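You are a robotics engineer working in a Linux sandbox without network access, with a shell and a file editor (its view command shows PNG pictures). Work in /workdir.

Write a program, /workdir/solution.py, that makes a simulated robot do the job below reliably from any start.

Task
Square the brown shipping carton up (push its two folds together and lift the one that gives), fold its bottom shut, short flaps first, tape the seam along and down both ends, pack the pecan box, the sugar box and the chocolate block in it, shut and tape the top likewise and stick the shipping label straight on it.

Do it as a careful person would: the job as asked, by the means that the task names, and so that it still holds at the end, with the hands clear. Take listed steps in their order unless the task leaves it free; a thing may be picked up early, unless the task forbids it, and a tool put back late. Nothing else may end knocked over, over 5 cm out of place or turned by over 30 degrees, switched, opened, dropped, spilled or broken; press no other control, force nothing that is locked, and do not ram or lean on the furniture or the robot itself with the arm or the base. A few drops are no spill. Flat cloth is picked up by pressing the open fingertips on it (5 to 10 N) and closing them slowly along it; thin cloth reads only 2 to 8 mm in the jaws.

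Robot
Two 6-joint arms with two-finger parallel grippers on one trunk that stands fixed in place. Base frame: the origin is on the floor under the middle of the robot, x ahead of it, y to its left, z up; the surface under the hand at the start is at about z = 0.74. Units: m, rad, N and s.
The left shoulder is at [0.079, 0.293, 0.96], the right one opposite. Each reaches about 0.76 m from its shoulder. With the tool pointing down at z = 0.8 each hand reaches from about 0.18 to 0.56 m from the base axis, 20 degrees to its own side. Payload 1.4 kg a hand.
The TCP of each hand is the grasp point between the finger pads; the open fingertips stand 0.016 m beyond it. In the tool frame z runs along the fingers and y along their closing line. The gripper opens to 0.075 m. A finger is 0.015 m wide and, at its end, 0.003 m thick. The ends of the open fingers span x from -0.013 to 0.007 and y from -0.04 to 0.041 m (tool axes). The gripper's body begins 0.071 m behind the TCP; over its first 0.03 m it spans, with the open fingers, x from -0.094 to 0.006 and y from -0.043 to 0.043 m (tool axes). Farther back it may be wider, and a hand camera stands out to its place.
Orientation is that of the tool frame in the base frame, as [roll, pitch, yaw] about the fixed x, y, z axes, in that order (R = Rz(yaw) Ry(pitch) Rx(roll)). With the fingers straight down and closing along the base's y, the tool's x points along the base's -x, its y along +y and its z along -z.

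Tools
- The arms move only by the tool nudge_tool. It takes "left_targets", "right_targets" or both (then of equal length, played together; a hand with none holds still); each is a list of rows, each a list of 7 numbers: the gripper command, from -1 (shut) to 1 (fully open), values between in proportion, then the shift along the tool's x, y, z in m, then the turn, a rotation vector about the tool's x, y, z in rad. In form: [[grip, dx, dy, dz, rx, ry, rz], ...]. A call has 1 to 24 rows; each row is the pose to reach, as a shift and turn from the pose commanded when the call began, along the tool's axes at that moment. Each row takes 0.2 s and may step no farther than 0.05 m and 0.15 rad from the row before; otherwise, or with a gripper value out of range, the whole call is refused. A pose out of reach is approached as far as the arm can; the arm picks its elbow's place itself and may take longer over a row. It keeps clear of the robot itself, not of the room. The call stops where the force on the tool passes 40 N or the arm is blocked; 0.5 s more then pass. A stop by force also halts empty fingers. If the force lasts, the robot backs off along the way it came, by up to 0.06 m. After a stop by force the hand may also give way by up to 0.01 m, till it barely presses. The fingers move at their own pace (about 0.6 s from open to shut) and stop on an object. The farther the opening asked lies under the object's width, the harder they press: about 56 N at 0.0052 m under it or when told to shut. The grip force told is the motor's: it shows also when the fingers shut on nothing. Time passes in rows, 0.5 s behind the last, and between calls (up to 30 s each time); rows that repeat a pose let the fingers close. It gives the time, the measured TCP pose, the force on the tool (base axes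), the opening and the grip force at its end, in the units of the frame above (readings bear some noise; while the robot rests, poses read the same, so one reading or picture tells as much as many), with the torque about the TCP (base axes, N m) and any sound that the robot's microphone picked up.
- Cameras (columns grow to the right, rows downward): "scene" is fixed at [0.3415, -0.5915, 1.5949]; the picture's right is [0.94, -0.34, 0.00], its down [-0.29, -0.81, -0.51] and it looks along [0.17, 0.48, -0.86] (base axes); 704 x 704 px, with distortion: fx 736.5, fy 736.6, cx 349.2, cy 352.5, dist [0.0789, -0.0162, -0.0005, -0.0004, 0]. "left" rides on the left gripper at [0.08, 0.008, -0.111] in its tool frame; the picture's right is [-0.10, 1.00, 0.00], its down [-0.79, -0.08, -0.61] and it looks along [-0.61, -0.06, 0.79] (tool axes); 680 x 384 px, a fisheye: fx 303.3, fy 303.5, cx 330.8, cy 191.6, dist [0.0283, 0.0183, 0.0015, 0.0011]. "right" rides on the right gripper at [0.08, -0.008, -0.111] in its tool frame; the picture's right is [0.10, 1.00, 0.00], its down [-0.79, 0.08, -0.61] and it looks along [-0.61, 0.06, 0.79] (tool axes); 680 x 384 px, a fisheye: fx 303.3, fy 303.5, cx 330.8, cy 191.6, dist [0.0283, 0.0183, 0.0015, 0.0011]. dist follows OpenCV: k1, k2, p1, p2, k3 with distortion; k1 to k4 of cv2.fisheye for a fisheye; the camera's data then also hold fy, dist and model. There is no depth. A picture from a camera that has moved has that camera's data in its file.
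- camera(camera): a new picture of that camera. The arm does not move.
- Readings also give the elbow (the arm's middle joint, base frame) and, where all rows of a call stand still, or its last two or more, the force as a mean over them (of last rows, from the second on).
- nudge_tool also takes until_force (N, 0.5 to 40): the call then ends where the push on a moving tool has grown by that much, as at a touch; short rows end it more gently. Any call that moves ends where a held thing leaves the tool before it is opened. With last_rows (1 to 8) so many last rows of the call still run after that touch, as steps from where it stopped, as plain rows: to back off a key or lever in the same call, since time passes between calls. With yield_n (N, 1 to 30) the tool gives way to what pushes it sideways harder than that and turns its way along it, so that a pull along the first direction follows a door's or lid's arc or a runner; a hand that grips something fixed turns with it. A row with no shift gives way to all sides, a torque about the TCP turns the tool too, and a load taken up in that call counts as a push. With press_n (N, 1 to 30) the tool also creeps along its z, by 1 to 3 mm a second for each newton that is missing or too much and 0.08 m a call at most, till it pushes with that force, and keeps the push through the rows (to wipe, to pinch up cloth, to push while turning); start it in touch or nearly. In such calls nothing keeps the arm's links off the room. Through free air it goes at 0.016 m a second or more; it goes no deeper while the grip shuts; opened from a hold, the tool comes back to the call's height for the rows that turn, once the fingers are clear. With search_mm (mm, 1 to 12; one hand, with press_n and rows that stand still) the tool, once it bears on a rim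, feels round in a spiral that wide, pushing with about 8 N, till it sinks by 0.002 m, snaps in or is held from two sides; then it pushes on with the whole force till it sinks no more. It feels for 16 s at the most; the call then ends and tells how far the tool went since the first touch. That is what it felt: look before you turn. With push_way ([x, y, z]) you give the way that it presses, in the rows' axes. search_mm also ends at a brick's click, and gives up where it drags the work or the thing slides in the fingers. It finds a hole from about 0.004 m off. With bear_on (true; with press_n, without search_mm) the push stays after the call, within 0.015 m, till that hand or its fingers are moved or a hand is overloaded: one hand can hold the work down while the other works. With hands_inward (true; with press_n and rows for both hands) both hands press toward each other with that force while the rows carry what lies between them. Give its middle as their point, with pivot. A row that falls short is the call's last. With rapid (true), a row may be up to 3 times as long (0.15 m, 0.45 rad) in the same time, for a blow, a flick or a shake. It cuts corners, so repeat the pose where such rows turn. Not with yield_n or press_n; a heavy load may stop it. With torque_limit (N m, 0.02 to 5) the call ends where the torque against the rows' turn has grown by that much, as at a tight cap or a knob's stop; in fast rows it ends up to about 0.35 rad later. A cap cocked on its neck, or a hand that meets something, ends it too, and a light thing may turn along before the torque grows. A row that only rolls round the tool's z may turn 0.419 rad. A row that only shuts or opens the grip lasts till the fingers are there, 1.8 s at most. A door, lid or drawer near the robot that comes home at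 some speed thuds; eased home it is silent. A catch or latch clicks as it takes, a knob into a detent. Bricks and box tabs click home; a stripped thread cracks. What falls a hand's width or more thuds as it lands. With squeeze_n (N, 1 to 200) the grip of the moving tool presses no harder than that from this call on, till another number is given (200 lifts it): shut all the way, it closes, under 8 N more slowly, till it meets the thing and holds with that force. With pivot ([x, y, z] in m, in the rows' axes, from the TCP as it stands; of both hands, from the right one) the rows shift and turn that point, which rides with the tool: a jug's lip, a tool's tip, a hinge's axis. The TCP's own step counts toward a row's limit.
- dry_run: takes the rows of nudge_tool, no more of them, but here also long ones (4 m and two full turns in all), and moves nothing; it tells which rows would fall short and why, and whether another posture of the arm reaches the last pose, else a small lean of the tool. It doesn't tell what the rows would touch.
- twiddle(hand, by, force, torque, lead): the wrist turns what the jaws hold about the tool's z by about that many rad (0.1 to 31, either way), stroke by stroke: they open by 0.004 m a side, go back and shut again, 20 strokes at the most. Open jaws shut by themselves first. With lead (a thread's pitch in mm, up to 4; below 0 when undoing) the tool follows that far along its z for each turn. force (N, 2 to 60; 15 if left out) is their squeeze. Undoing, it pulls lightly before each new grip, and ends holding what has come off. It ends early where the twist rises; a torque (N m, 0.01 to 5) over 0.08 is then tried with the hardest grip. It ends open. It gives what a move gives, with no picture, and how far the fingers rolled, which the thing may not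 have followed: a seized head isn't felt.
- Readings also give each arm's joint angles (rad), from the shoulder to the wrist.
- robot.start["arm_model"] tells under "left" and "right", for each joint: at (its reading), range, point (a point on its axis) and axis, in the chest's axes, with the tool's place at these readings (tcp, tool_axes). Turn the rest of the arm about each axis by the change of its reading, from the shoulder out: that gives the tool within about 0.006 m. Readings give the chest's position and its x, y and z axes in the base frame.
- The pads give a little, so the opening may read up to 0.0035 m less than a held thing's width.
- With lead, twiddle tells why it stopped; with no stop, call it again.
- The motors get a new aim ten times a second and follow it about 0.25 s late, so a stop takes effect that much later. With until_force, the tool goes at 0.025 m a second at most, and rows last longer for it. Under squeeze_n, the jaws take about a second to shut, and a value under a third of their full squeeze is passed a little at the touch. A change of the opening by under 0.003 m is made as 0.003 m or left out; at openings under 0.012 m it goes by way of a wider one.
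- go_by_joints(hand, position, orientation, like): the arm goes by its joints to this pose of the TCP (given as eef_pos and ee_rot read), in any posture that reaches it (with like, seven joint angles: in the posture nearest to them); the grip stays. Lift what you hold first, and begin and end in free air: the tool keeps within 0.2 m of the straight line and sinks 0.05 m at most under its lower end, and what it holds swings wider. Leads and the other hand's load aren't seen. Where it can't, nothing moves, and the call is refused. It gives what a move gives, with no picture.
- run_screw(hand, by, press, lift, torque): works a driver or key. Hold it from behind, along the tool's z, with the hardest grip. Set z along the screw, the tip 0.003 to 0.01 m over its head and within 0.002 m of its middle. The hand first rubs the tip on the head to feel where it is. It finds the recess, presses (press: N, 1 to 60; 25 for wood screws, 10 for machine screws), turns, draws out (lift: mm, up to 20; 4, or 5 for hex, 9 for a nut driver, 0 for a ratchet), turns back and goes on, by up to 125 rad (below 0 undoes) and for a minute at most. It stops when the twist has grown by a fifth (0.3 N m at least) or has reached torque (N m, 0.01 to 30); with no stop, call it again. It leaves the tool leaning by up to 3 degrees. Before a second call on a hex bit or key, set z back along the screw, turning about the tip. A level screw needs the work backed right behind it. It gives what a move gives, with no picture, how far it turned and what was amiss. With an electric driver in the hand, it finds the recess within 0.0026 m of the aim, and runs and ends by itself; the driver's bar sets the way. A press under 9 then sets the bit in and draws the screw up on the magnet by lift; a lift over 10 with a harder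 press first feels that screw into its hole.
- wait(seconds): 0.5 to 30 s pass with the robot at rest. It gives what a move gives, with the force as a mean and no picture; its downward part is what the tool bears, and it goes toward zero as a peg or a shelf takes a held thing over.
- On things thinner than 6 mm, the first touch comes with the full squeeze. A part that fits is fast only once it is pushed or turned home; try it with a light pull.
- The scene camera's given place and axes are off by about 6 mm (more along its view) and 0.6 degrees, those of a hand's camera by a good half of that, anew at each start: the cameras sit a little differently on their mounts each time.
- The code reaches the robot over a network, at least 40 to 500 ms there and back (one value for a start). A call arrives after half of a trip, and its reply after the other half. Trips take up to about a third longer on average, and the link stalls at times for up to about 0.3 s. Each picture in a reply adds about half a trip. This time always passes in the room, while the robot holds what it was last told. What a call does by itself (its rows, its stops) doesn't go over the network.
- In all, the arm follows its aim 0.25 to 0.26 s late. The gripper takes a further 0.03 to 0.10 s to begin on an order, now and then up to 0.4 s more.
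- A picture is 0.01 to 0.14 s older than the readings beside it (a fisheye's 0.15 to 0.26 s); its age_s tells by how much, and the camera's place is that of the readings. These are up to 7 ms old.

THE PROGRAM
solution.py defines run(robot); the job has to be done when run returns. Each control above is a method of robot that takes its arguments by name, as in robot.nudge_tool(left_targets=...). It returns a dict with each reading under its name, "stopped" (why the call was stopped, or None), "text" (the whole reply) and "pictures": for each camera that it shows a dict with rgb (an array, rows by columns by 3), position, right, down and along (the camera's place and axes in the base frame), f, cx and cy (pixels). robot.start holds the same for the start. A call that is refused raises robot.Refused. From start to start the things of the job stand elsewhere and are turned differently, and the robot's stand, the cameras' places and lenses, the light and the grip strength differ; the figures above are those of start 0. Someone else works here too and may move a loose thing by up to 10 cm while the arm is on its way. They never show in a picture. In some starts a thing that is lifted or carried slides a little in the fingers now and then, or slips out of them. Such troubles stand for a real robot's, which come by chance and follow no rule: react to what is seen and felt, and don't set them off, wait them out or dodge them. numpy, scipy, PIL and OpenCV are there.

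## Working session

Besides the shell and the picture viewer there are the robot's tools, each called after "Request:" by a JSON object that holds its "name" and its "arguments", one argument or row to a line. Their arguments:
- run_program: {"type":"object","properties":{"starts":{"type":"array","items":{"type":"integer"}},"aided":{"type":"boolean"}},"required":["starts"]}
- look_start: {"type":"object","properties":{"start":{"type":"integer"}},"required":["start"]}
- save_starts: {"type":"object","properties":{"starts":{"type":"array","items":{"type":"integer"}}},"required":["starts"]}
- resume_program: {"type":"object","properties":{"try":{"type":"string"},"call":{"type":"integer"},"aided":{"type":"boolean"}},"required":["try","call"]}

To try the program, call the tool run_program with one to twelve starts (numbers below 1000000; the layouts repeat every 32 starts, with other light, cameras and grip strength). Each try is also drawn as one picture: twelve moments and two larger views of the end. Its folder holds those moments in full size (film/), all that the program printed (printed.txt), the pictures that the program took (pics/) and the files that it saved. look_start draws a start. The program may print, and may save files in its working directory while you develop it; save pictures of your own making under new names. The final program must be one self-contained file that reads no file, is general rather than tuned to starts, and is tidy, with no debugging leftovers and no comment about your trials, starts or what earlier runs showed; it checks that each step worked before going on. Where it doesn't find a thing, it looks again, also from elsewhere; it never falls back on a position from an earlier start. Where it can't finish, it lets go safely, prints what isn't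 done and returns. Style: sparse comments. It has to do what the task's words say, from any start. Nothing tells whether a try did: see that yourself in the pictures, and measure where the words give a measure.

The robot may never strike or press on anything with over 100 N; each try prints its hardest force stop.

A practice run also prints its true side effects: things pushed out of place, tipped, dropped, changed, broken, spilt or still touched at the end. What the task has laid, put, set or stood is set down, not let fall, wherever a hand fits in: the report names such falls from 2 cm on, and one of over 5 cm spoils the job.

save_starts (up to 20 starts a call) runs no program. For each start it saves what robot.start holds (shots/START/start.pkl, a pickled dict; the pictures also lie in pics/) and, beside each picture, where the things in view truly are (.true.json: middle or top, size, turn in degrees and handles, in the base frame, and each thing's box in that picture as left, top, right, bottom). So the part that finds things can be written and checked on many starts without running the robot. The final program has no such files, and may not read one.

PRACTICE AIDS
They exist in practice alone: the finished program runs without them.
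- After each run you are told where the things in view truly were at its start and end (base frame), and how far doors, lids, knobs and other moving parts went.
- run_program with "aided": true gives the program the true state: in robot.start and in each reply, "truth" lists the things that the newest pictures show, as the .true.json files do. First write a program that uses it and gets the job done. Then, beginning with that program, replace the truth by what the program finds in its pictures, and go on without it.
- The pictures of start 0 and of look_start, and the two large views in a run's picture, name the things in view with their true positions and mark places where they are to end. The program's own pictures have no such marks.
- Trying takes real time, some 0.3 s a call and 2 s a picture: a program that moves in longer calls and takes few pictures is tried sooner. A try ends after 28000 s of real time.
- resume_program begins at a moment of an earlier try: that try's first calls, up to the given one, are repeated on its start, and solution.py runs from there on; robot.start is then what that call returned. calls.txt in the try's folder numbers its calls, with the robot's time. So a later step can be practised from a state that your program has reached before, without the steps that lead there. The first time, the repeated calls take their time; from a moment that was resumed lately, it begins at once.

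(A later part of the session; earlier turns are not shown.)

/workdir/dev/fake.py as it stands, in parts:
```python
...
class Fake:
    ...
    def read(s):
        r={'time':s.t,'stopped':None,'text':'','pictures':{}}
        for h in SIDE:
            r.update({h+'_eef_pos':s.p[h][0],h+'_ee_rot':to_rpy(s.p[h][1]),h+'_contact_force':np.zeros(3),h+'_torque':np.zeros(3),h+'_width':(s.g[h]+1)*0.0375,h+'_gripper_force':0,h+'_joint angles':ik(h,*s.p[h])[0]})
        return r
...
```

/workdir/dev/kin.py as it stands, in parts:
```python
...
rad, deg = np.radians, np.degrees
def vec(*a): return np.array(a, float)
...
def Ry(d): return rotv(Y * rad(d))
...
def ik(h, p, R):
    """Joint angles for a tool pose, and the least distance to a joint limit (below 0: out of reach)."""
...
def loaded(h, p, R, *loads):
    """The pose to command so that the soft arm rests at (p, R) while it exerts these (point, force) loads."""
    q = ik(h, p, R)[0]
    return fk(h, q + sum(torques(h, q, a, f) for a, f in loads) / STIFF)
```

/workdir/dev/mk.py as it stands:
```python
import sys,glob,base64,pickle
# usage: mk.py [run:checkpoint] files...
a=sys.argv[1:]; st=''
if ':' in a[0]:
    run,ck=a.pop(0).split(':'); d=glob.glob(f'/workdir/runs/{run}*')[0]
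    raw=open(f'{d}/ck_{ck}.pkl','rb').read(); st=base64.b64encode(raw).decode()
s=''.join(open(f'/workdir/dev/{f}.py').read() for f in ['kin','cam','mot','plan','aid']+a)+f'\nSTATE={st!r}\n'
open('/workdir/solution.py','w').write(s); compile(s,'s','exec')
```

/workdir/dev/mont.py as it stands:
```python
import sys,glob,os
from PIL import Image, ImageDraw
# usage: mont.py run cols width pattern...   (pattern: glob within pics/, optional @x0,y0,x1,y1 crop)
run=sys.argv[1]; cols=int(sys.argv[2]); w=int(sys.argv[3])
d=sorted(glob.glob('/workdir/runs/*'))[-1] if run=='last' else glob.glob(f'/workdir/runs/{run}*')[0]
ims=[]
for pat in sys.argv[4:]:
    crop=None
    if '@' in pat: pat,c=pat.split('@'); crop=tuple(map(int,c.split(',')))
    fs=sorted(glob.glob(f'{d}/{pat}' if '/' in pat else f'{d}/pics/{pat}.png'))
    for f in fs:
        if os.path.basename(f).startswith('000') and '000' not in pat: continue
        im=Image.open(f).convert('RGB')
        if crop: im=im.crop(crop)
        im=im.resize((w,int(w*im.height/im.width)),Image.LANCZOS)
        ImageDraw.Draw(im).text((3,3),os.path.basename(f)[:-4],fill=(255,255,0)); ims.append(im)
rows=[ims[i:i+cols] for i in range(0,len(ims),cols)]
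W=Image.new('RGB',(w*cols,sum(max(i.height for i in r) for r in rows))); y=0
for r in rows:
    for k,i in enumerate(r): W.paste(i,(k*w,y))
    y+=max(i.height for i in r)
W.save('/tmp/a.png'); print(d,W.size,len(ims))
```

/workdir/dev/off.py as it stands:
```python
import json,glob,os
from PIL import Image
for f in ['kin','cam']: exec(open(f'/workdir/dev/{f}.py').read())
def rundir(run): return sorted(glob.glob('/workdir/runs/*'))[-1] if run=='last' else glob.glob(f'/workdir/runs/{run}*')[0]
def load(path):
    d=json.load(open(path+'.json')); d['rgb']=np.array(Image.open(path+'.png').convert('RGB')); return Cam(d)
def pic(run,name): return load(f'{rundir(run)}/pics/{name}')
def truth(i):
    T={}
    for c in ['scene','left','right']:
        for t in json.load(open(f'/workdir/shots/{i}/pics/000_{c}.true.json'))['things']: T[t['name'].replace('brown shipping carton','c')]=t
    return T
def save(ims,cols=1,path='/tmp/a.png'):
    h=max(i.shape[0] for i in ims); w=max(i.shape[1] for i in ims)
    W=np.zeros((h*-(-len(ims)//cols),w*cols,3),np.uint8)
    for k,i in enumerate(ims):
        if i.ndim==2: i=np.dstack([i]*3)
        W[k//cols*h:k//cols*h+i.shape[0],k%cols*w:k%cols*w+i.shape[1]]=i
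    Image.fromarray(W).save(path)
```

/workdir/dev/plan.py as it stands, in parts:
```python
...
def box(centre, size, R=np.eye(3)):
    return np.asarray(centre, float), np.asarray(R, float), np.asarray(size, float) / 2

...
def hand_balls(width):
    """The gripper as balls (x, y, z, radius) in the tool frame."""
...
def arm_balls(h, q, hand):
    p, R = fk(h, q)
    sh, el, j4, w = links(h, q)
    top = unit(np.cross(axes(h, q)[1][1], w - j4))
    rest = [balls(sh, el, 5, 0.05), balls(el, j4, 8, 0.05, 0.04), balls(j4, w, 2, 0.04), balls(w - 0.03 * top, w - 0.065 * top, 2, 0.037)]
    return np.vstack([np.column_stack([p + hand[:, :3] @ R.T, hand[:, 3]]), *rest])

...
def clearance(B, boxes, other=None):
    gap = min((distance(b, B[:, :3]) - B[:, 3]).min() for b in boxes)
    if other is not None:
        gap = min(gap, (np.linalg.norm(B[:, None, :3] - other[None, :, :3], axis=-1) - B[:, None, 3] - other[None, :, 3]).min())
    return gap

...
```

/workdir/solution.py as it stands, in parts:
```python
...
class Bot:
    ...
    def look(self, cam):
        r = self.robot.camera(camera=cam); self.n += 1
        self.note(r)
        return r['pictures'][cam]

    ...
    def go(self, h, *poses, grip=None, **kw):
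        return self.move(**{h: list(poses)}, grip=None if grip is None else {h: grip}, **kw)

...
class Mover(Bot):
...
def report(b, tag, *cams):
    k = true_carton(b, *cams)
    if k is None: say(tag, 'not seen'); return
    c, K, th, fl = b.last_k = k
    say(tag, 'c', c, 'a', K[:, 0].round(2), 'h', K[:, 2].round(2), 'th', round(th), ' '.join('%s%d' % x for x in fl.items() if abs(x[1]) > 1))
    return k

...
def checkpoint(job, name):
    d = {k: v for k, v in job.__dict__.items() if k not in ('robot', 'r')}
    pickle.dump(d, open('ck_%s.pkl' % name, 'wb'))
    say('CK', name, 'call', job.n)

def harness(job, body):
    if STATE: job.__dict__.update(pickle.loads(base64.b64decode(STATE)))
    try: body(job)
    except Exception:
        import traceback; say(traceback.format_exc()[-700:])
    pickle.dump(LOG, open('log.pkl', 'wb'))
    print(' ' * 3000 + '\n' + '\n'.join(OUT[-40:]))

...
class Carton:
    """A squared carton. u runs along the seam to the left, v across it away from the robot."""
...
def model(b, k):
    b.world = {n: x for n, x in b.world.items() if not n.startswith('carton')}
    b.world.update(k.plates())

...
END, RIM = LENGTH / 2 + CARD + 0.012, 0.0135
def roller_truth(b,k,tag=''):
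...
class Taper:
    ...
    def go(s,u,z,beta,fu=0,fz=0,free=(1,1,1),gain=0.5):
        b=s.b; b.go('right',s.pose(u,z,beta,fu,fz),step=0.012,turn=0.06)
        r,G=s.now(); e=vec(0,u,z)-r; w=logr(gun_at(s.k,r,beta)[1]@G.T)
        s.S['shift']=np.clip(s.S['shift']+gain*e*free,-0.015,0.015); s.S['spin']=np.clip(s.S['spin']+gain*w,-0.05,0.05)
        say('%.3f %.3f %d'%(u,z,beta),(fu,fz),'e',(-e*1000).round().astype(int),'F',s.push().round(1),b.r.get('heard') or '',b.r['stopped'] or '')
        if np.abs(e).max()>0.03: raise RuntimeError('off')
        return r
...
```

Request:
{"name": "resume_program", "arguments": {
  "try": "038_start27",
  "call": 219,
  "aided": true
}}

```text
start 27: the program ran to its end; ended at 381 s after 37 calls; force stops 0; side effects: kit carton back bottom is still touched; kit tape gun is still touched; picture: runs/042_start27/film.png
truly, at the start (base frame, m): brown shipping carton middle [0.425, 0.1, 0.742], turned -90.0 degrees; pecan box middle [0.436, 0.316, 0.762], turned 87.0 degrees; brown shipping carton inside top [0.375, 0.1, 0.823], turned -90.0 degrees; sugar box middle [0.275, -0.273, 0.762], turned 75.0 degrees; chocolate block middle [0.29, 0.36, 0.753], turned -92.0 degrees; shipping label middle [0.518, 0.31, 0.815], turned -90.0 degrees; brown shipping carton back bottom flap middle [0.329, -0.06, 0.751], turned to 0.0 degrees (shut 90.0, open 0.0); brown shipping carton right bottom flap middle [0.333, -0.09, 0.745], turned to -0.0 degrees (shut 90.0, open 0.0); brown shipping carton left bottom flap middle [0.333, 0.13, 0.748], turned to 0.0 degrees (shut 90.0, open 0.0); brown shipping carton back wall middle [0.425, -0.06, 0.751], turned to 178.0 degrees (shut 90.0, open 0.0); brown shipping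 carton front bottom flap middle [0.329, 0.1, 0.742], turned to 0.0 degrees (shut 90.0, open 0.0); brown shipping carton left wall middle [0.425, 0.13, 0.748], turned to 2.0 degrees (shut 90.0, open 0.0); label feeder middle [0.544, 0.31, 0.777], turned -90.0 degrees; brown shipping carton right wall middle [0.425, -0.09, 0.745], turned to 2.0 degrees (shut 90.0, open 0.0); brown shipping carton left top flap middle [0.517, 0.13, 0.748], turned to 0.0 degrees (shut 90.0, open 0.0); brown shipping carton back top flap middle [0.521, -0.06, 0.751], turned to 0.0 degrees (shut 90.0, open 0.0)
truly, at the end (base frame, m): brown shipping carton middle [0.441, -0.086, 0.876], turned -21.0 degrees; pecan box middle [0.436, 0.316, 0.762], turned 87.0 degrees; brown shipping carton inside top [0.469, -0.009, 0.926], turned -21.0 degrees; sugar box middle [0.275, -0.273, 0.762], turned 75.0 degrees; chocolate block middle [0.29, 0.36, 0.753], turned -92.0 degrees; shipping label middle [0.518, 0.31, 0.815], turned -90.0 degrees; brown shipping carton back bottom flap middle [0.478, 0.032, 0.931], turned to 90.4 degrees (shut 90.0, open 0.0); red tape gun middle [0.278, 0.078, 1.011], turned -20.0 degrees; brown shipping carton left bottom flap middle [0.4, 0.019, 0.925], turned to 93.5 degrees (shut 90.0, open 0.0); brown shipping carton back wall middle [0.492, 0.07, 0.876], turned to 87.8 degrees (shut 90.0, open 0.0); brown shipping carton front bottom flap middle [0.455, -0.047, 0.932], turned to 90.3 degrees (shut 90.0, open 0.0); brown shipping carton left wall middle [0.361, 0.031, 0.876], turned to 92.2 degrees (shut 90.0, open 0.0); brown shipping carton right bottom flap middle [0.532, -0.034, 0.927], turned to 91.2 degrees (shut 90.0, open 0.0); brown shipping carton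 back top flap middle [0.49, 0.064, 0.78], turned to 8.1 degrees (shut 90.0, open 0.0); brown shipping carton right wall middle [0.571, -0.047, 0.876], turned to 92.2 degrees (shut 90.0, open 0.0); brown shipping carton left top flap middle [0.361, 0.031, 0.784], turned to -0.0 degrees (shut 90.0, open 0.0)
truly, parts that move: brown shipping carton back bottom flap turns from 90 (shut) to 0 (open) degrees: 0 at the start, 0 to 90.4 on the way, 90.4 at the end; brown shipping carton right bottom flap turns from 90 (shut) to 0 (open) degrees: -0 at the start, -0 to 91.3 on the way, 91.2 at the end; brown shipping carton left bottom flap turns from 90 (shut) to 0 (open) degrees: 0 at the start, 0 to 93.6 on the way, 93.5 at the end; brown shipping carton back wall turns from 90 (shut) to 0 (open) degrees: 178 at the start, 87.7 to 178 on the way, 87.8 at the end; brown shipping carton front bottom flap turns from 90 (shut) to 0 (open) degrees: 0 at the start, 0 to 90.3 on the way, 90.3 at the end; brown shipping carton left wall turns from 90 (shut) to 0 (open) degrees: 2 at the start, 2 to 92.3 on the way, 92.2 at the end; brown shipping carton right wall turns from 90 (shut) to 0 (open) degrees: 2 at the start, 2 to 92.3 on the way, 92.2 at the end; brown shipping carton left top flap turns from 90 (shut) to 0 (open) degrees: 0 at the start, 0 to 0 on the way, -0 at the end
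                                                                                                                                                                                                                                                      
start c [ 0.454 -0.004  0.876] a [-0.92  0.4   0.  ] h [-0. -0. -1.] th 92 bb90 fb90 ft2 lb94 rb91
-0.145 0.000 85 (0, 0) e [ 0 -4 -3] F [-0.1  0.2  0.8]  
-0.140 -0.050 85 (0, 0) e [-1 -3 -3] F [0.  0.2 1. ]  
-0.140 -0.050 85 (0, 0) e [ 0 -3 -1] F [0.  0.2 0.7]  
-0.126 -0.050 85 (2, 0) e [-2  1  1] F [ 1.1  2.  -0.4]  
-0.126 -0.050 85 (6, 0) e [0 5 1] F [ 0.7  5.7 -0.7] rip 
    true v-0.005 u-0.125 z-0.046 b87 s-1
-0.126 -0.030 85 (6, 0.7) e [ 4  6 -1] F [-0.8  5.7  0.1] rip 
-0.126 -0.012 85 (6, 0.7) e [3 6 1] F [-1.   5.7  0.5] rip 
-0.126 -0.005 85 (1, 0.7) e [3 2 5] F [-0.8  1.   0.3]  
-0.126 0.021 85 (0.3, 0.7) e [0 2 7] F [-0.   0.2 -0.2]  
-0.103 0.018 85 (0.7, 0.5) e [-2  7 -1] F [-0.4  0.2  0.1]  
-0.103 0.013 85 (0.5, -2) e [ 0  5 -3] F [-0.8  0.1 -1.6] rip 
-0.103 0.013 85 (0.5, -6) e [-1  5 -6] F [-1.   0.1 -5.2]  
-0.090 0.013 85 (0.7, -6) e [-3 -2 -5] F [-0.2  0.5 -5.8] rip 
CK top call 235
#237 aside l[0.453 0.062 0.931] F[-0.  2. 17.] w0.000 r[ 0.556 -0.041  1.145] F[ 1. -0.  2.] w0.022
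aside c [ 0.453 -0.006  0.876] a [-0.92  0.4   0.  ] h [-0. -0. -1.] th 92 bb90 fb90 ft3 lb94 rb91
CK aside call 238
-0.070 0.013 75 (0.7, -6) e [-1 -1 -3] F [-0.1  0.3 -6.2] rip 
-0.036 0.013 69 (0.7, -6) e [ 1 -2 -1] F [-0.3  0.5 -6. ] rip 
-0.002 0.013 62 (0.7, -6) e [ 2 -2  0] F [-0.1  0.5 -6. ] rip 
0.032 0.013 55 (0.7, -6) e [0 0 0] F [ 0.9 -0.1 -6.9] rip 
0.066 0.013 49 (0.7, -6) e [ 0 -1  0] F [ 0.   0.5 -5.8] rip 
0.100 0.013 42 (0.7, -6) e [-2  0 -2] F [ 0.   0.5 -5.5] rip 
    true v0.005 u0.086 z0.014 b40 s-2
end c [ 0.453 -0.006  0.876] a [-0.92  0.4   0.  ] h [-0. -0. -1.] th 92 bb90 fb90 ft3 lb94 rb91
CK end call 246
0.110 0.013 40 (0.7, -1) e [3 4 1] F [ 0.1 -0.2 -1.1]  
0.133 0.013 40 (0.7, -0.3) e [ 0  0 -3] F [-2.5  2.1  1.4]  
0.131 -0.012 40 (0.5, -0.7) e [-1  6 -7] F [-0.5 -0.   0.1]  
0.126 -0.012 40 (-2, -0.5) e [ 0  6 -6] F [ 0.3 -3.4 -0.4] rip 
0.126 -0.012 40 (-6, -0.5) e [-7 -6 -3] F [-1.2 -4.6  1.2] rip 
0.126 -0.030 40 (-6, -0.7) e [-1 -6  4] F [-1.4 -4.7  0.6] rip 
0.126 -0.050 40 (-6, -0.7) e [ 1 -6  4] F [-1.3 -4.6  0.4] rip 
    true v0.014 u0.114 z-0.048 b38 s-4
down c [ 0.466 -0.008  0.876] a [-0.94  0.35  0.  ] h [-0. -0. -1.] th 92 bb90 bt8 fb90 lb94 rb91
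CK down call 256
```

```bash
cd /workdir; cat > dev/e19.py <<'E'
def body(b):
    k=Carton([0.454,-0.004,0.876],66.5); k.angles.update(left=90,right=90,near=90,far=90); model(b,k); T=Taper(b,k)
    W=(1,0,1)
    for beta in (45,50,55,60,66):
        T.go(END-0.004,-0.05,beta,-4,-0.5,free=W); b.look('scene')
        if 'snap' in str(b.r.get('heard')): break
    else:
        for z in (-0.06,-0.07): T.go(END-0.004,z,beta,-4,-0.7,free=W)
    roller_truth(b,k); checkpoint(b,'tilted')
    T.go(END+0.02,-0.05,beta); T.go(END+0.05,-0.04,beta); b.look('scene'); b.look('left')
    T.go(END+0.05,0.05,beta); b.look('scene'); b.look('left')
    p,R=b.cmd['left']; b.go('left',(p+0.12*Z,R)); report(b,'free','left'); b.look('scene')
    checkpoint(b,'cut')
def run(robot): harness(Mover(robot),body)
E
python3 dev/mk.py 042:down box tp e19; sed 's/if np.abs(e).max()>0.03/if 0/' -i solution.py; python3 dev/fake.py | grep -v ' e \['; python3 dev/mk.py 042:down box tp e19
```

```text
CK tilted call 268
CK cut call 277
```

Request:
{"name": "resume_program", "arguments": {
  "try": "042_start27",
  "call": 256,
  "aided": true
}}

```text
start 27: the program ran to its end; ended at 392 s after 15 calls; force stops 0; side effects: kit tape gun is still touched; picture: runs/043_start27/film.png
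truly, at the start (base frame, m): brown shipping carton middle [0.425, 0.1, 0.742], turned -90.0 degrees; pecan box middle [0.436, 0.316, 0.762], turned 87.0 degrees; brown shipping carton inside top [0.375, 0.1, 0.823], turned -90.0 degrees; sugar box middle [0.275, -0.273, 0.762], turned 75.0 degrees; chocolate block middle [0.29, 0.36, 0.753], turned -92.0 degrees; shipping label middle [0.518, 0.31, 0.815], turned -90.0 degrees; brown shipping carton back bottom flap middle [0.329, -0.06, 0.751], turned to 0.0 degrees (shut 90.0, open 0.0); brown shipping carton right bottom flap middle [0.333, -0.09, 0.745], turned to -0.0 degrees (shut 90.0, open 0.0); brown shipping carton left bottom flap middle [0.333, 0.13, 0.748], turned to 0.0 degrees (shut 90.0, open 0.0); brown shipping carton back wall middle [0.425, -0.06, 0.751], turned to 178.0 degrees (shut 90.0, open 0.0); brown shipping carton front bottom flap middle [0.329, 0.1, 0.742], turned to 0.0 degrees (shut 90.0, open 0.0); brown shipping carton left wall middle [0.425, 0.13, 0.748], turned to 2.0 degrees (shut 90.0, open 0.0); label feeder middle [0.544, 0.31, 0.777], turned -90.0 degrees; brown shipping carton right wall middle [0.425, -0.09, 0.745], turned to 2.0 degrees (shut 90.0, open 0.0); brown shipping carton left top flap middle [0.517, 0.13, 0.748], turned to 0.0 degrees (shut 90.0, open 0.0); brown shipping carton back top flap middle [0.521, -0.06, 0.751], turned to 0.0 degrees (shut 90.0, open 0.0)
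truly, at the end (base frame, m): brown shipping carton middle [0.438, -0.073, 0.876], turned -17.0 degrees; pecan box middle [0.436, 0.316, 0.762], turned 87.0 degrees; brown shipping carton inside top [0.462, 0.005, 0.926], turned -17.0 degrees; sugar box middle [0.275, -0.273, 0.762], turned 75.0 degrees; chocolate block middle [0.29, 0.36, 0.753], turned -92.0 degrees; shipping label middle [0.518, 0.31, 0.815], turned -90.0 degrees; red tape gun middle [0.254, 0.087, 1.12], turned -22.0 degrees; brown shipping carton back bottom flap middle [0.468, 0.046, 0.932], turned to 90.4 degrees (shut 90.0, open 0.0); brown shipping carton left bottom flap middle [0.391, 0.029, 0.926], turned to 93.5 degrees (shut 90.0, open 0.0); brown shipping carton back wall middle [0.48, 0.085, 0.876], turned to 87.8 degrees (shut 90.0, open 0.0); brown shipping carton front bottom flap middle [0.45, -0.034, 0.932], turned to 90.2 degrees (shut 90.0, open 0.0); brown shipping carton right bottom flap middle [0.527, -0.017, 0.927], turned to 91.2 degrees (shut 90.0, open 0.0); brown shipping carton left wall middle [0.352, 0.039, 0.876], turned to 92.2 degrees (shut 90.0, open 0.0); brown shipping carton right wall middle [0.566, -0.028, 0.876], turned to 92.2 degrees (shut 90.0, open 0.0); brown shipping carton back top flap middle [0.479, 0.08, 0.78], turned to 6.1 degrees (shut 90.0, open 0.0); brown shipping carton left top flap middle [0.352, 0.039, 0.784], turned to -0.0 degrees (shut 90.0, open 0.0)
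truly, parts that move: brown shipping carton back bottom flap turns from 90 (shut) to 0 (open) degrees: 0 at the start, 0 to 90.4 on the way, 90.4 at the end; brown shipping carton right bottom flap turns from 90 (shut) to 0 (open) degrees: -0 at the start, -0 to 91.3 on the way, 91.2 at the end; brown shipping carton left bottom flap turns from 90 (shut) to 0 (open) degrees: 0 at the start, 0 to 93.6 on the way, 93.5 at the end; brown shipping carton back wall turns from 90 (shut) to 0 (open) degrees: 178 at the start, 87.7 to 178 on the way, 87.8 at the end; brown shipping carton front bottom flap turns from 90 (shut) to 0 (open) degrees: 0 at the start, 0 to 90.3 on the way, 90.2 at the end; brown shipping carton left wall turns from 90 (shut) to 0 (open) degrees: 2 at the start, 2 to 92.3 on the way, 92.2 at the end; brown shipping carton right wall turns from 90 (shut) to 0 (open) degrees: 2 at the start, 2 to 92.3 on the way, 92.2 at the end; brown shipping carton left top flap turns from 90 (shut) to 0 (open) degrees: 0 at the start, 0 to 0 on the way, -0 at the end
                                                                                                                                                                                                                                                                                                                                                                                                                                                                                                                                                                                                                                                                                                                                                                                                                                                                                                                                                                                                                                                                                                                                                                                                                                                                                                                                                             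                                                                                                                                                                                                                                                                                                                                                                                                                                                                                                                                                                                                                                                                                                                                                     
0.121 -0.050 45 (-4, -0.5) e [ 0 -3 -4] F [-1.6 -3.   1. ]  
0.121 -0.050 50 (-4, -0.5) e [ 0 -4 -2] F [-3.  -2.   2.1] snap 
    true v0.006 u0.115 z-0.057 b49 s-2
CK tilted call 261
0.145 -0.050 50 (0, 0) e [-1 -7  3] F [-1.1  0.7  0.9]  
0.175 -0.040 50 (0, 0) e [ 2 -3  4] F [-0.7  0.3 -0. ]  
0.175 0.050 50 (0, 0) e [ 3 -1  1] F [-0.9  0.4  0.3]  
free c [0.459 0.006 0.876] a [-0.95  0.3   0.  ] h [-0. -0. -1.] th 92 bb90 bt6 fb90 lb94 rb91
CK cut call 271
```

```bash
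cd /workdir; python3 dev/mont.py 043 2 680 '*_scene@100,60,550,400' '*_left'
```

```text
/workdir/runs/043_start27 (1360, 2436) 10
```

View /tmp/a.png

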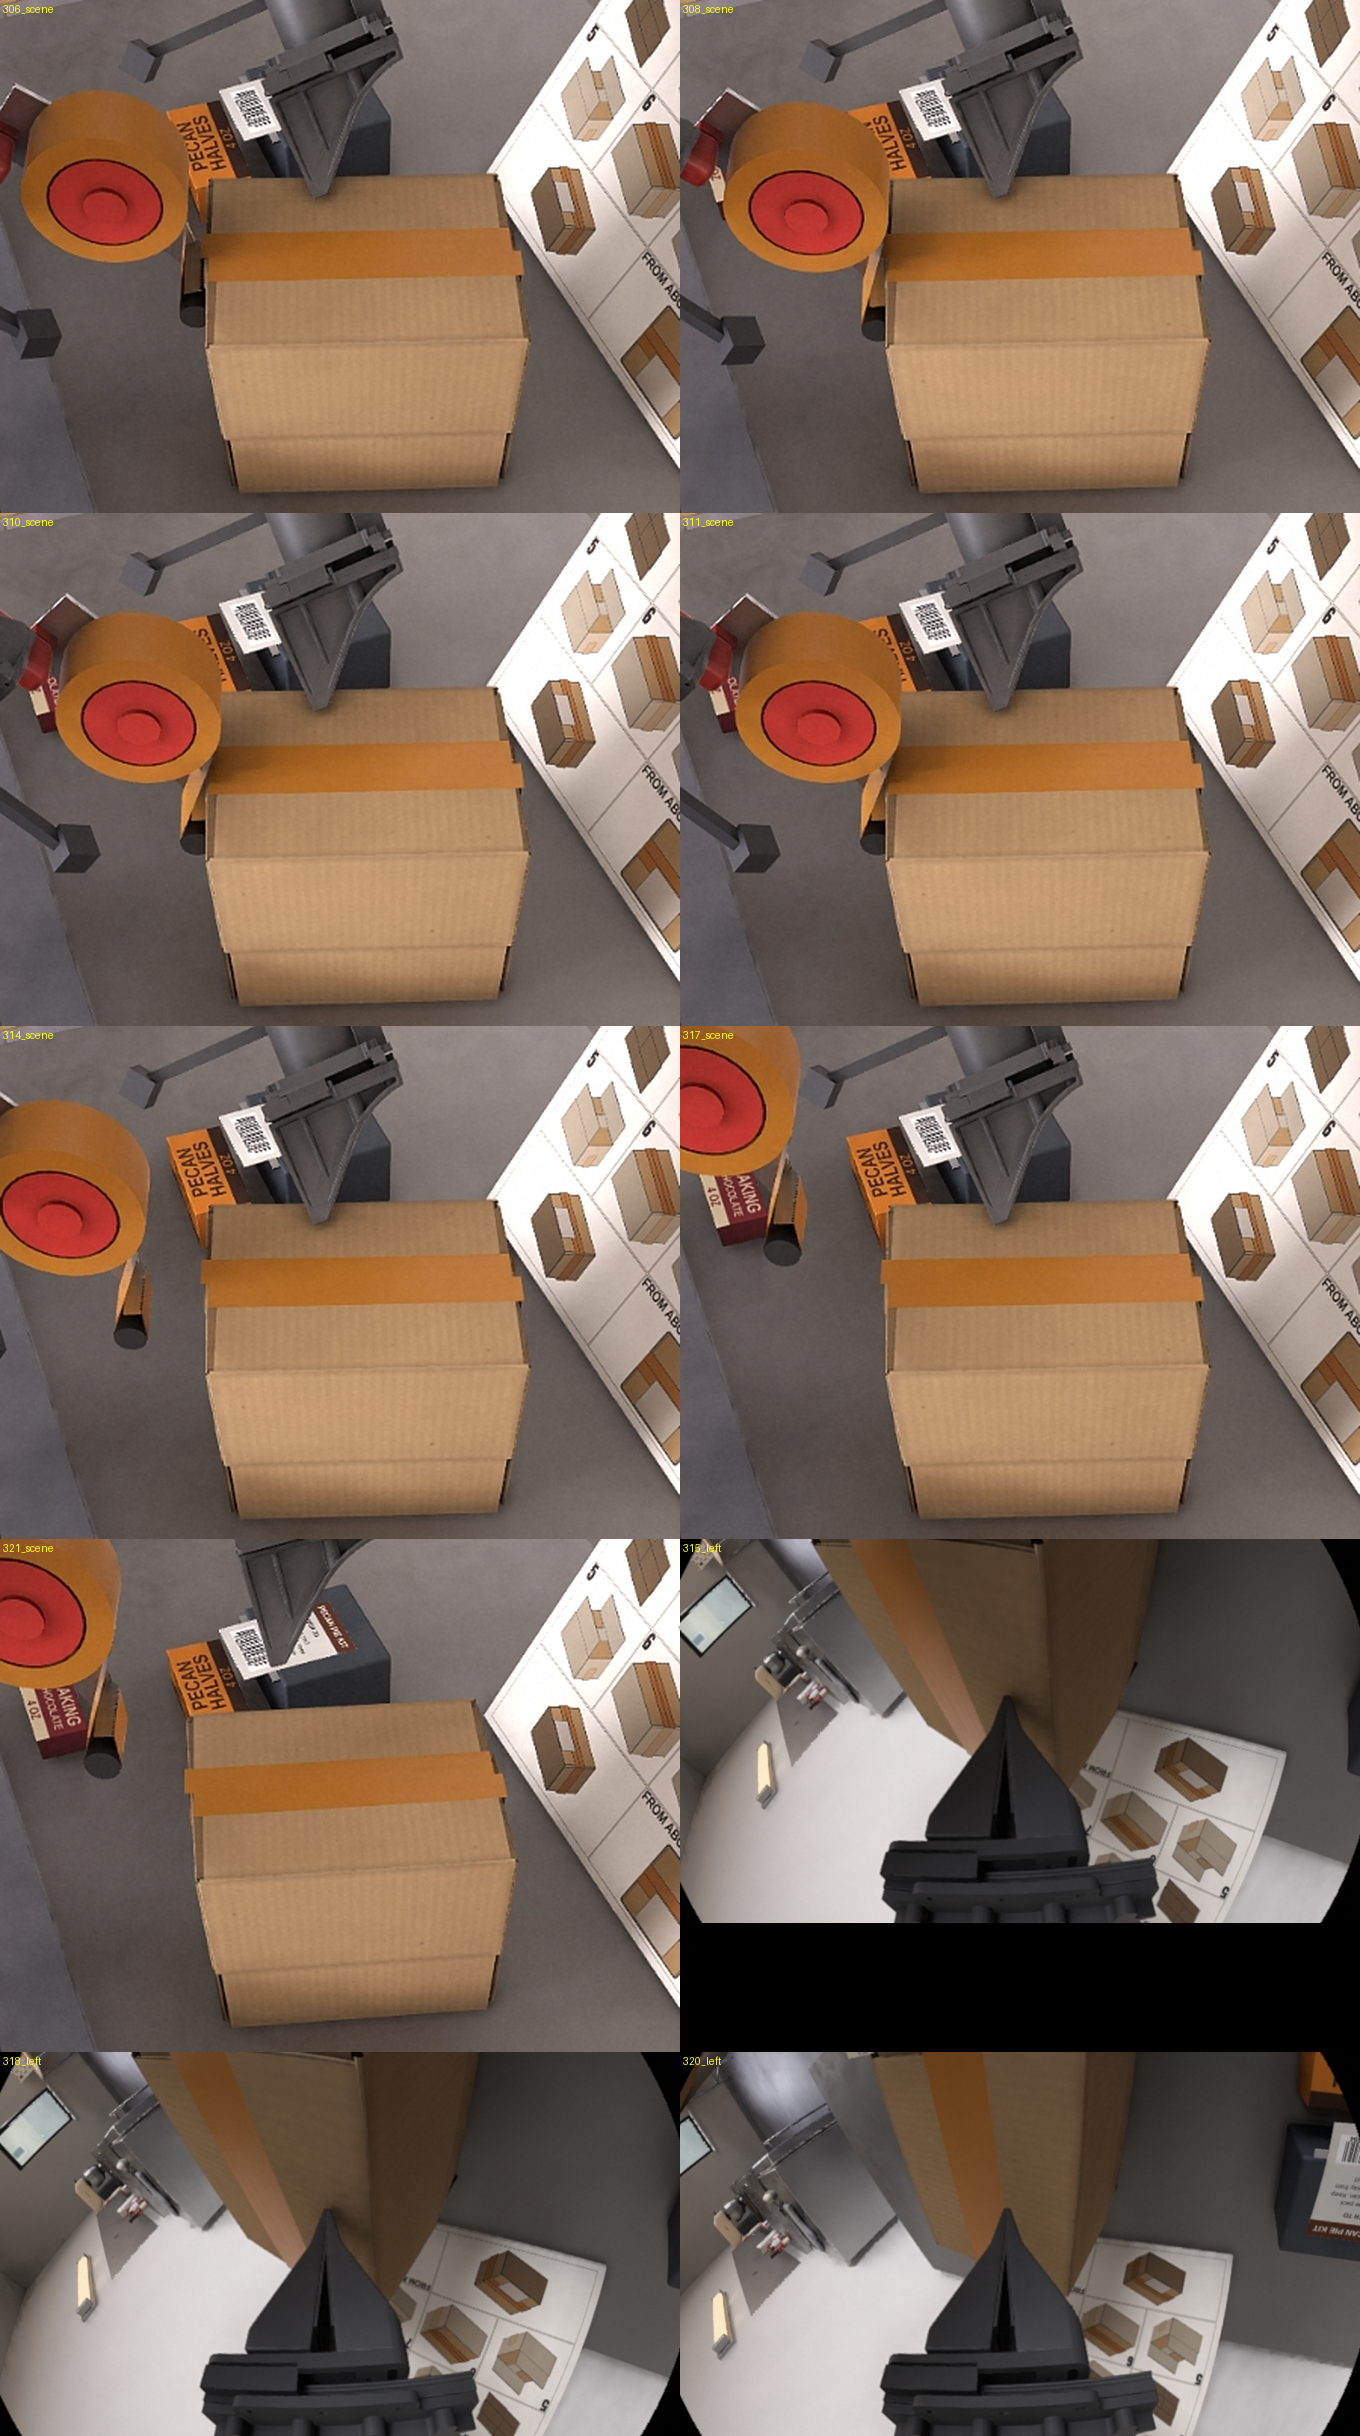

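```bash
cd /workdir; cat > /tmp/t5.py <<'E'
exec(open('/workdir/dev/off.py').read())
for f in ['mot','plan','box']: exec(open(f'/workdir/dev/{f}.py').read())
hand=hand_balls(0.075); table=box([0.75,0,0.69],[1.2,2,0.1])
def pose(cx,phi,phi0,a,sg,dirn,half,ext):
    Q=Ry(dirn*phi)
    zc=0.745+ext*abs(np.sin(rad(phi)))+(0.1355*np.cos(rad(phi)) if phi<90 else -0.059*np.cos(rad(phi)))
    c=vec(cx,0,zc); t=Q@Ry(phi0)@Z; s=Q@Ry(phi0)@X
    z=-Y*np.cos(rad(a))+s*np.sin(rad(a)); y=sg*t
    R=np.column_stack([np.cross(y,z),y,z])
    return c+half*Y-0.016*z,R,box(c-Q@Z*0.038,[2*ext,2*half,0.195],Q)
def score(*o):
    p,R,B=pose(*o); p,R=loaded('left',p,R,(p,-6*Y)); q,m=ik('left',p,R)
    p,R,B=pose(*o); q,m2=ik('left',p,R); m=min(m,m2)
    if m<0: return m,q
    S=arm_balls('left',q,hand); far=np.r_[hand[:,2]<-0.03,np.ones(len(S)-len(hand),bool)]
    return min(m,10*clearance(S,[table]),10*clearance(S[far],[B])+0.05),q
A=np.arange(-40,41,5); PH=np.arange(0,181,10)
for half,ext in ((0.0835,0.1135),):
 for cx in (0.40,0.46):
  res=[]
  for dirn in (1,-1):
   for sg in (1,-1):
    for phi0 in range(-90,90,15):
        S=[[score(cx,ph,phi0,a,sg,dirn,half,ext) for a in A] for ph in PH]
        best=[(s[0],[A[i]]) for i,s in enumerate(S[0])]
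        for j in range(1,len(PH)):
            best=[max(((min(best[l][0],S[j][i][0]) if np.abs(S[j][i][1]-S[j-1][l][1]).max()<0.6 else -9,best[l][1]+[A[i]]) for l in range(max(0,i-3),min(len(A),i+4))),key=lambda r:r[0]) for i in range(len(A))]
        r=max(best,key=lambda r:r[0]); res.append((round(r[0],2),dirn,sg,phi0,list(map(int,r[1]))))
  print(half,cx,*sorted(res)[::-1][:4],sep='\n')
E
time python3 /tmp/t5.py
```

```text
0.0835
0.4
(np.float64(0.05), 1, -1, -60, [0, 0, 0, 0, 0, 0, 5, 0, 5, 5, 5, 10, 10, 10, 10, 15, 15, 25, 40])
(np.float64(0.04), 1, -1, -75, [0, 0, 0, 0, 0, 0, 0, 0, 5, 5, 5, 5, 5, 10, 10, 10, 10, 20, 35])
(np.float64(0.03), 1, 1, 60, [5, 0, 0, 0, 0, 0, 0, 0, 0, 0, 0, 0, 0, -10, -25, -40, -40, -40, -40])
(np.float64(0.02), 1, -1, -45, [0, 0, 0, 0, 5, 5, 0, 5, 5, 5, 10, 10, 10, 15, 15, 15, 15, 25, 40])
0.0835
0.46
(np.float64(0.04), 1, 1, 75, [0, 0, 0, 0, 0, 0, 0, 0, 0, 0, -10, -25, -40, -40, -40, -40, -40, -40, -40])
(np.float64(0.04), 1, 1, 60, [0, 0, 0, 0, 0, 0, 0, 0, 0, 0, 0, -5, -15, -30, -40, -40, -40, -40, -40])
(np.float64(0.04), 1, -1, -60, [0, 0, 0, 0, 5, 5, 5, 5, 5, 5, 5, 5, 10, 10, 10, 10, 15, 25, 40])
(np.float64(0.04), 1, -1, -75, [0, 0, 0, 0, 0, 0, 5, 5, 5, 5, 0, 5, 5, 5, 10, 10, 10, 20, 35])
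real	0m14.884s
user	0m14.937s
sys	0m0.072s
```

```bash
cd /workdir; python3 - <<'E'
s=open('/tmp/t5.py').read()
s=s[:s.index('A=np.arange')]+'''
for half,ext in ((0.0835,0.1135),(0.1135,0.0835)):
 for cx in (0.40,0.46):
  for lo in (0,90):
   res=[]
   for dirn in (1,-1):
    for sg in (1,-1):
     for phi0 in range(-180,180,10):
      for a in (30,40,50):
        res.append((round(float(min(score(cx,ph,phi0-dirn*lo,a,sg,dirn,half,ext)[0] for ph in np.linspace(lo,lo+90,5))),2),dirn,sg,phi0,a))
   print(half,cx,lo,*sorted(res)[::-1][:6])
'''
open('/tmp/t6.py','w').write(s)
E
time python3 /tmp/t6.py
```

```text
0.0835 0.4 0 (0.28, 1, -1, 40, 30) (0.28, 1, -1, 30, 30) (0.28, -1, -1, 130, 30) (0.28, -1, -1, 120, 30) (0.27, 1, -1, 30, 40) (0.27, -1, -1, 120, 40)
0.0835 0.4 90 (0.09, 1, -1, 40, 50) (0.09, 1, -1, 30, 50) (0.09, 1, -1, 30, 40) (0.09, -1, -1, 130, 50) (0.06, 1, 1, 50, 30) (0.06, 1, 1, 40, 30)
0.0835 0.46 0 (0.31, 1, -1, 30, 30) (0.31, 1, -1, 20, 30) (0.31, -1, -1, 120, 30) (0.3, 1, -1, 20, 40) (0.3, -1, -1, 110, 30) (0.25, -1, -1, 110, 40)
0.0835 0.46 90 (0.15, 1, -1, 20, 40) (0.1, 1, -1, 20, 50) (0.09, 1, -1, 30, 50) (0.09, 1, -1, 30, 40) (0.08, -1, -1, 120, 50) (0.06, 1, 1, 30, 30)
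0.1135 0.4 0 (0.32, 1, -1, 30, 40) (0.27, 1, -1, 30, 50) (0.23, 1, -1, 20, 30) (0.23, -1, -1, 120, 40) (0.21, 1, -1, 40, 40) (0.19, -1, -1, 120, 50)
0.1135 0.4 90 (0.13, 1, -1, 40, 50) (0.11, -1, -1, 130, 50) (0.09, 1, -1, 30, 50) (0.09, 1, -1, 30, 40) (0.07, -1, -1, 120, 50) (0.06, 1, 1, 40, 30)
0.1135 0.46 0 (0.32, 1, -1, 20, 40) (0.27, 1, -1, 20, 50) (0.23, 1, -1, 20, 30) (0.21, 1, -1, 30, 40) (0.18, 1, -1, 30, 30) (0.17, -1, -1, 110, 40)
0.1135 0.46 90 (0.15, 1, -1, 20, 40) (0.1, 1, -1, 20, 50) (0.09, 1, -1, 30, 50) (0.09, 1, -1, 30, 40) (0.08, -1, -1, 120, 50) (0.06, 1, 1, 30, 30)
real	0m7.982s
user	0m8.132s
sys	0m0.048s
```

```bash
cd /workdir; ls; ls dev; wc -l dev/*.py; ls runs | tail -5
```

```text
dev
pics
runs
shots
solution.py
start0
aid.py
box.py
cam.py
e1.py
e10.py
e11.py
e12.py
e13.py
e14.py
e15.py
e16.py
e17.py
e18.py
e19.py
e2.py
e3.py
e4.py
e5.py
e6.py
e7.py
e8.py
e9.py
fake.py
kin.py
lib0.py
mk.py
mont.py
mot.py
off.py
plan.py
tp.py
   70 dev/aid.py
  135 dev/box.py
   51 dev/cam.py
   27 dev/e1.py
   50 dev/e10.py
   42 dev/e11.py
   36 dev/e12.py
   19 dev/e13.py
   47 dev/e14.py
   50 dev/e15.py
   57 dev/e16.py
   13 dev/e17.py
   22 dev/e18.py
   14 dev/e19.py
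   19 dev/e2.py
   35 dev/e3.py
   15 dev/e4.py
   38 dev/e5.py
   37 dev/e6.py
   59 dev/e7.py
    3 dev/e8.py
   26 dev/e9.py
   36 dev/fake.py
   80 dev/kin.py
   16 dev/lib0.py
    8 dev/mk.py
   22 dev/mont.py
  105 dev/mot.py
   19 dev/off.py
  102 dev/plan.py
   33 dev/tp.py
 1286 total
039_start27
040_start27
041_start27
042_start27
043_start27
```

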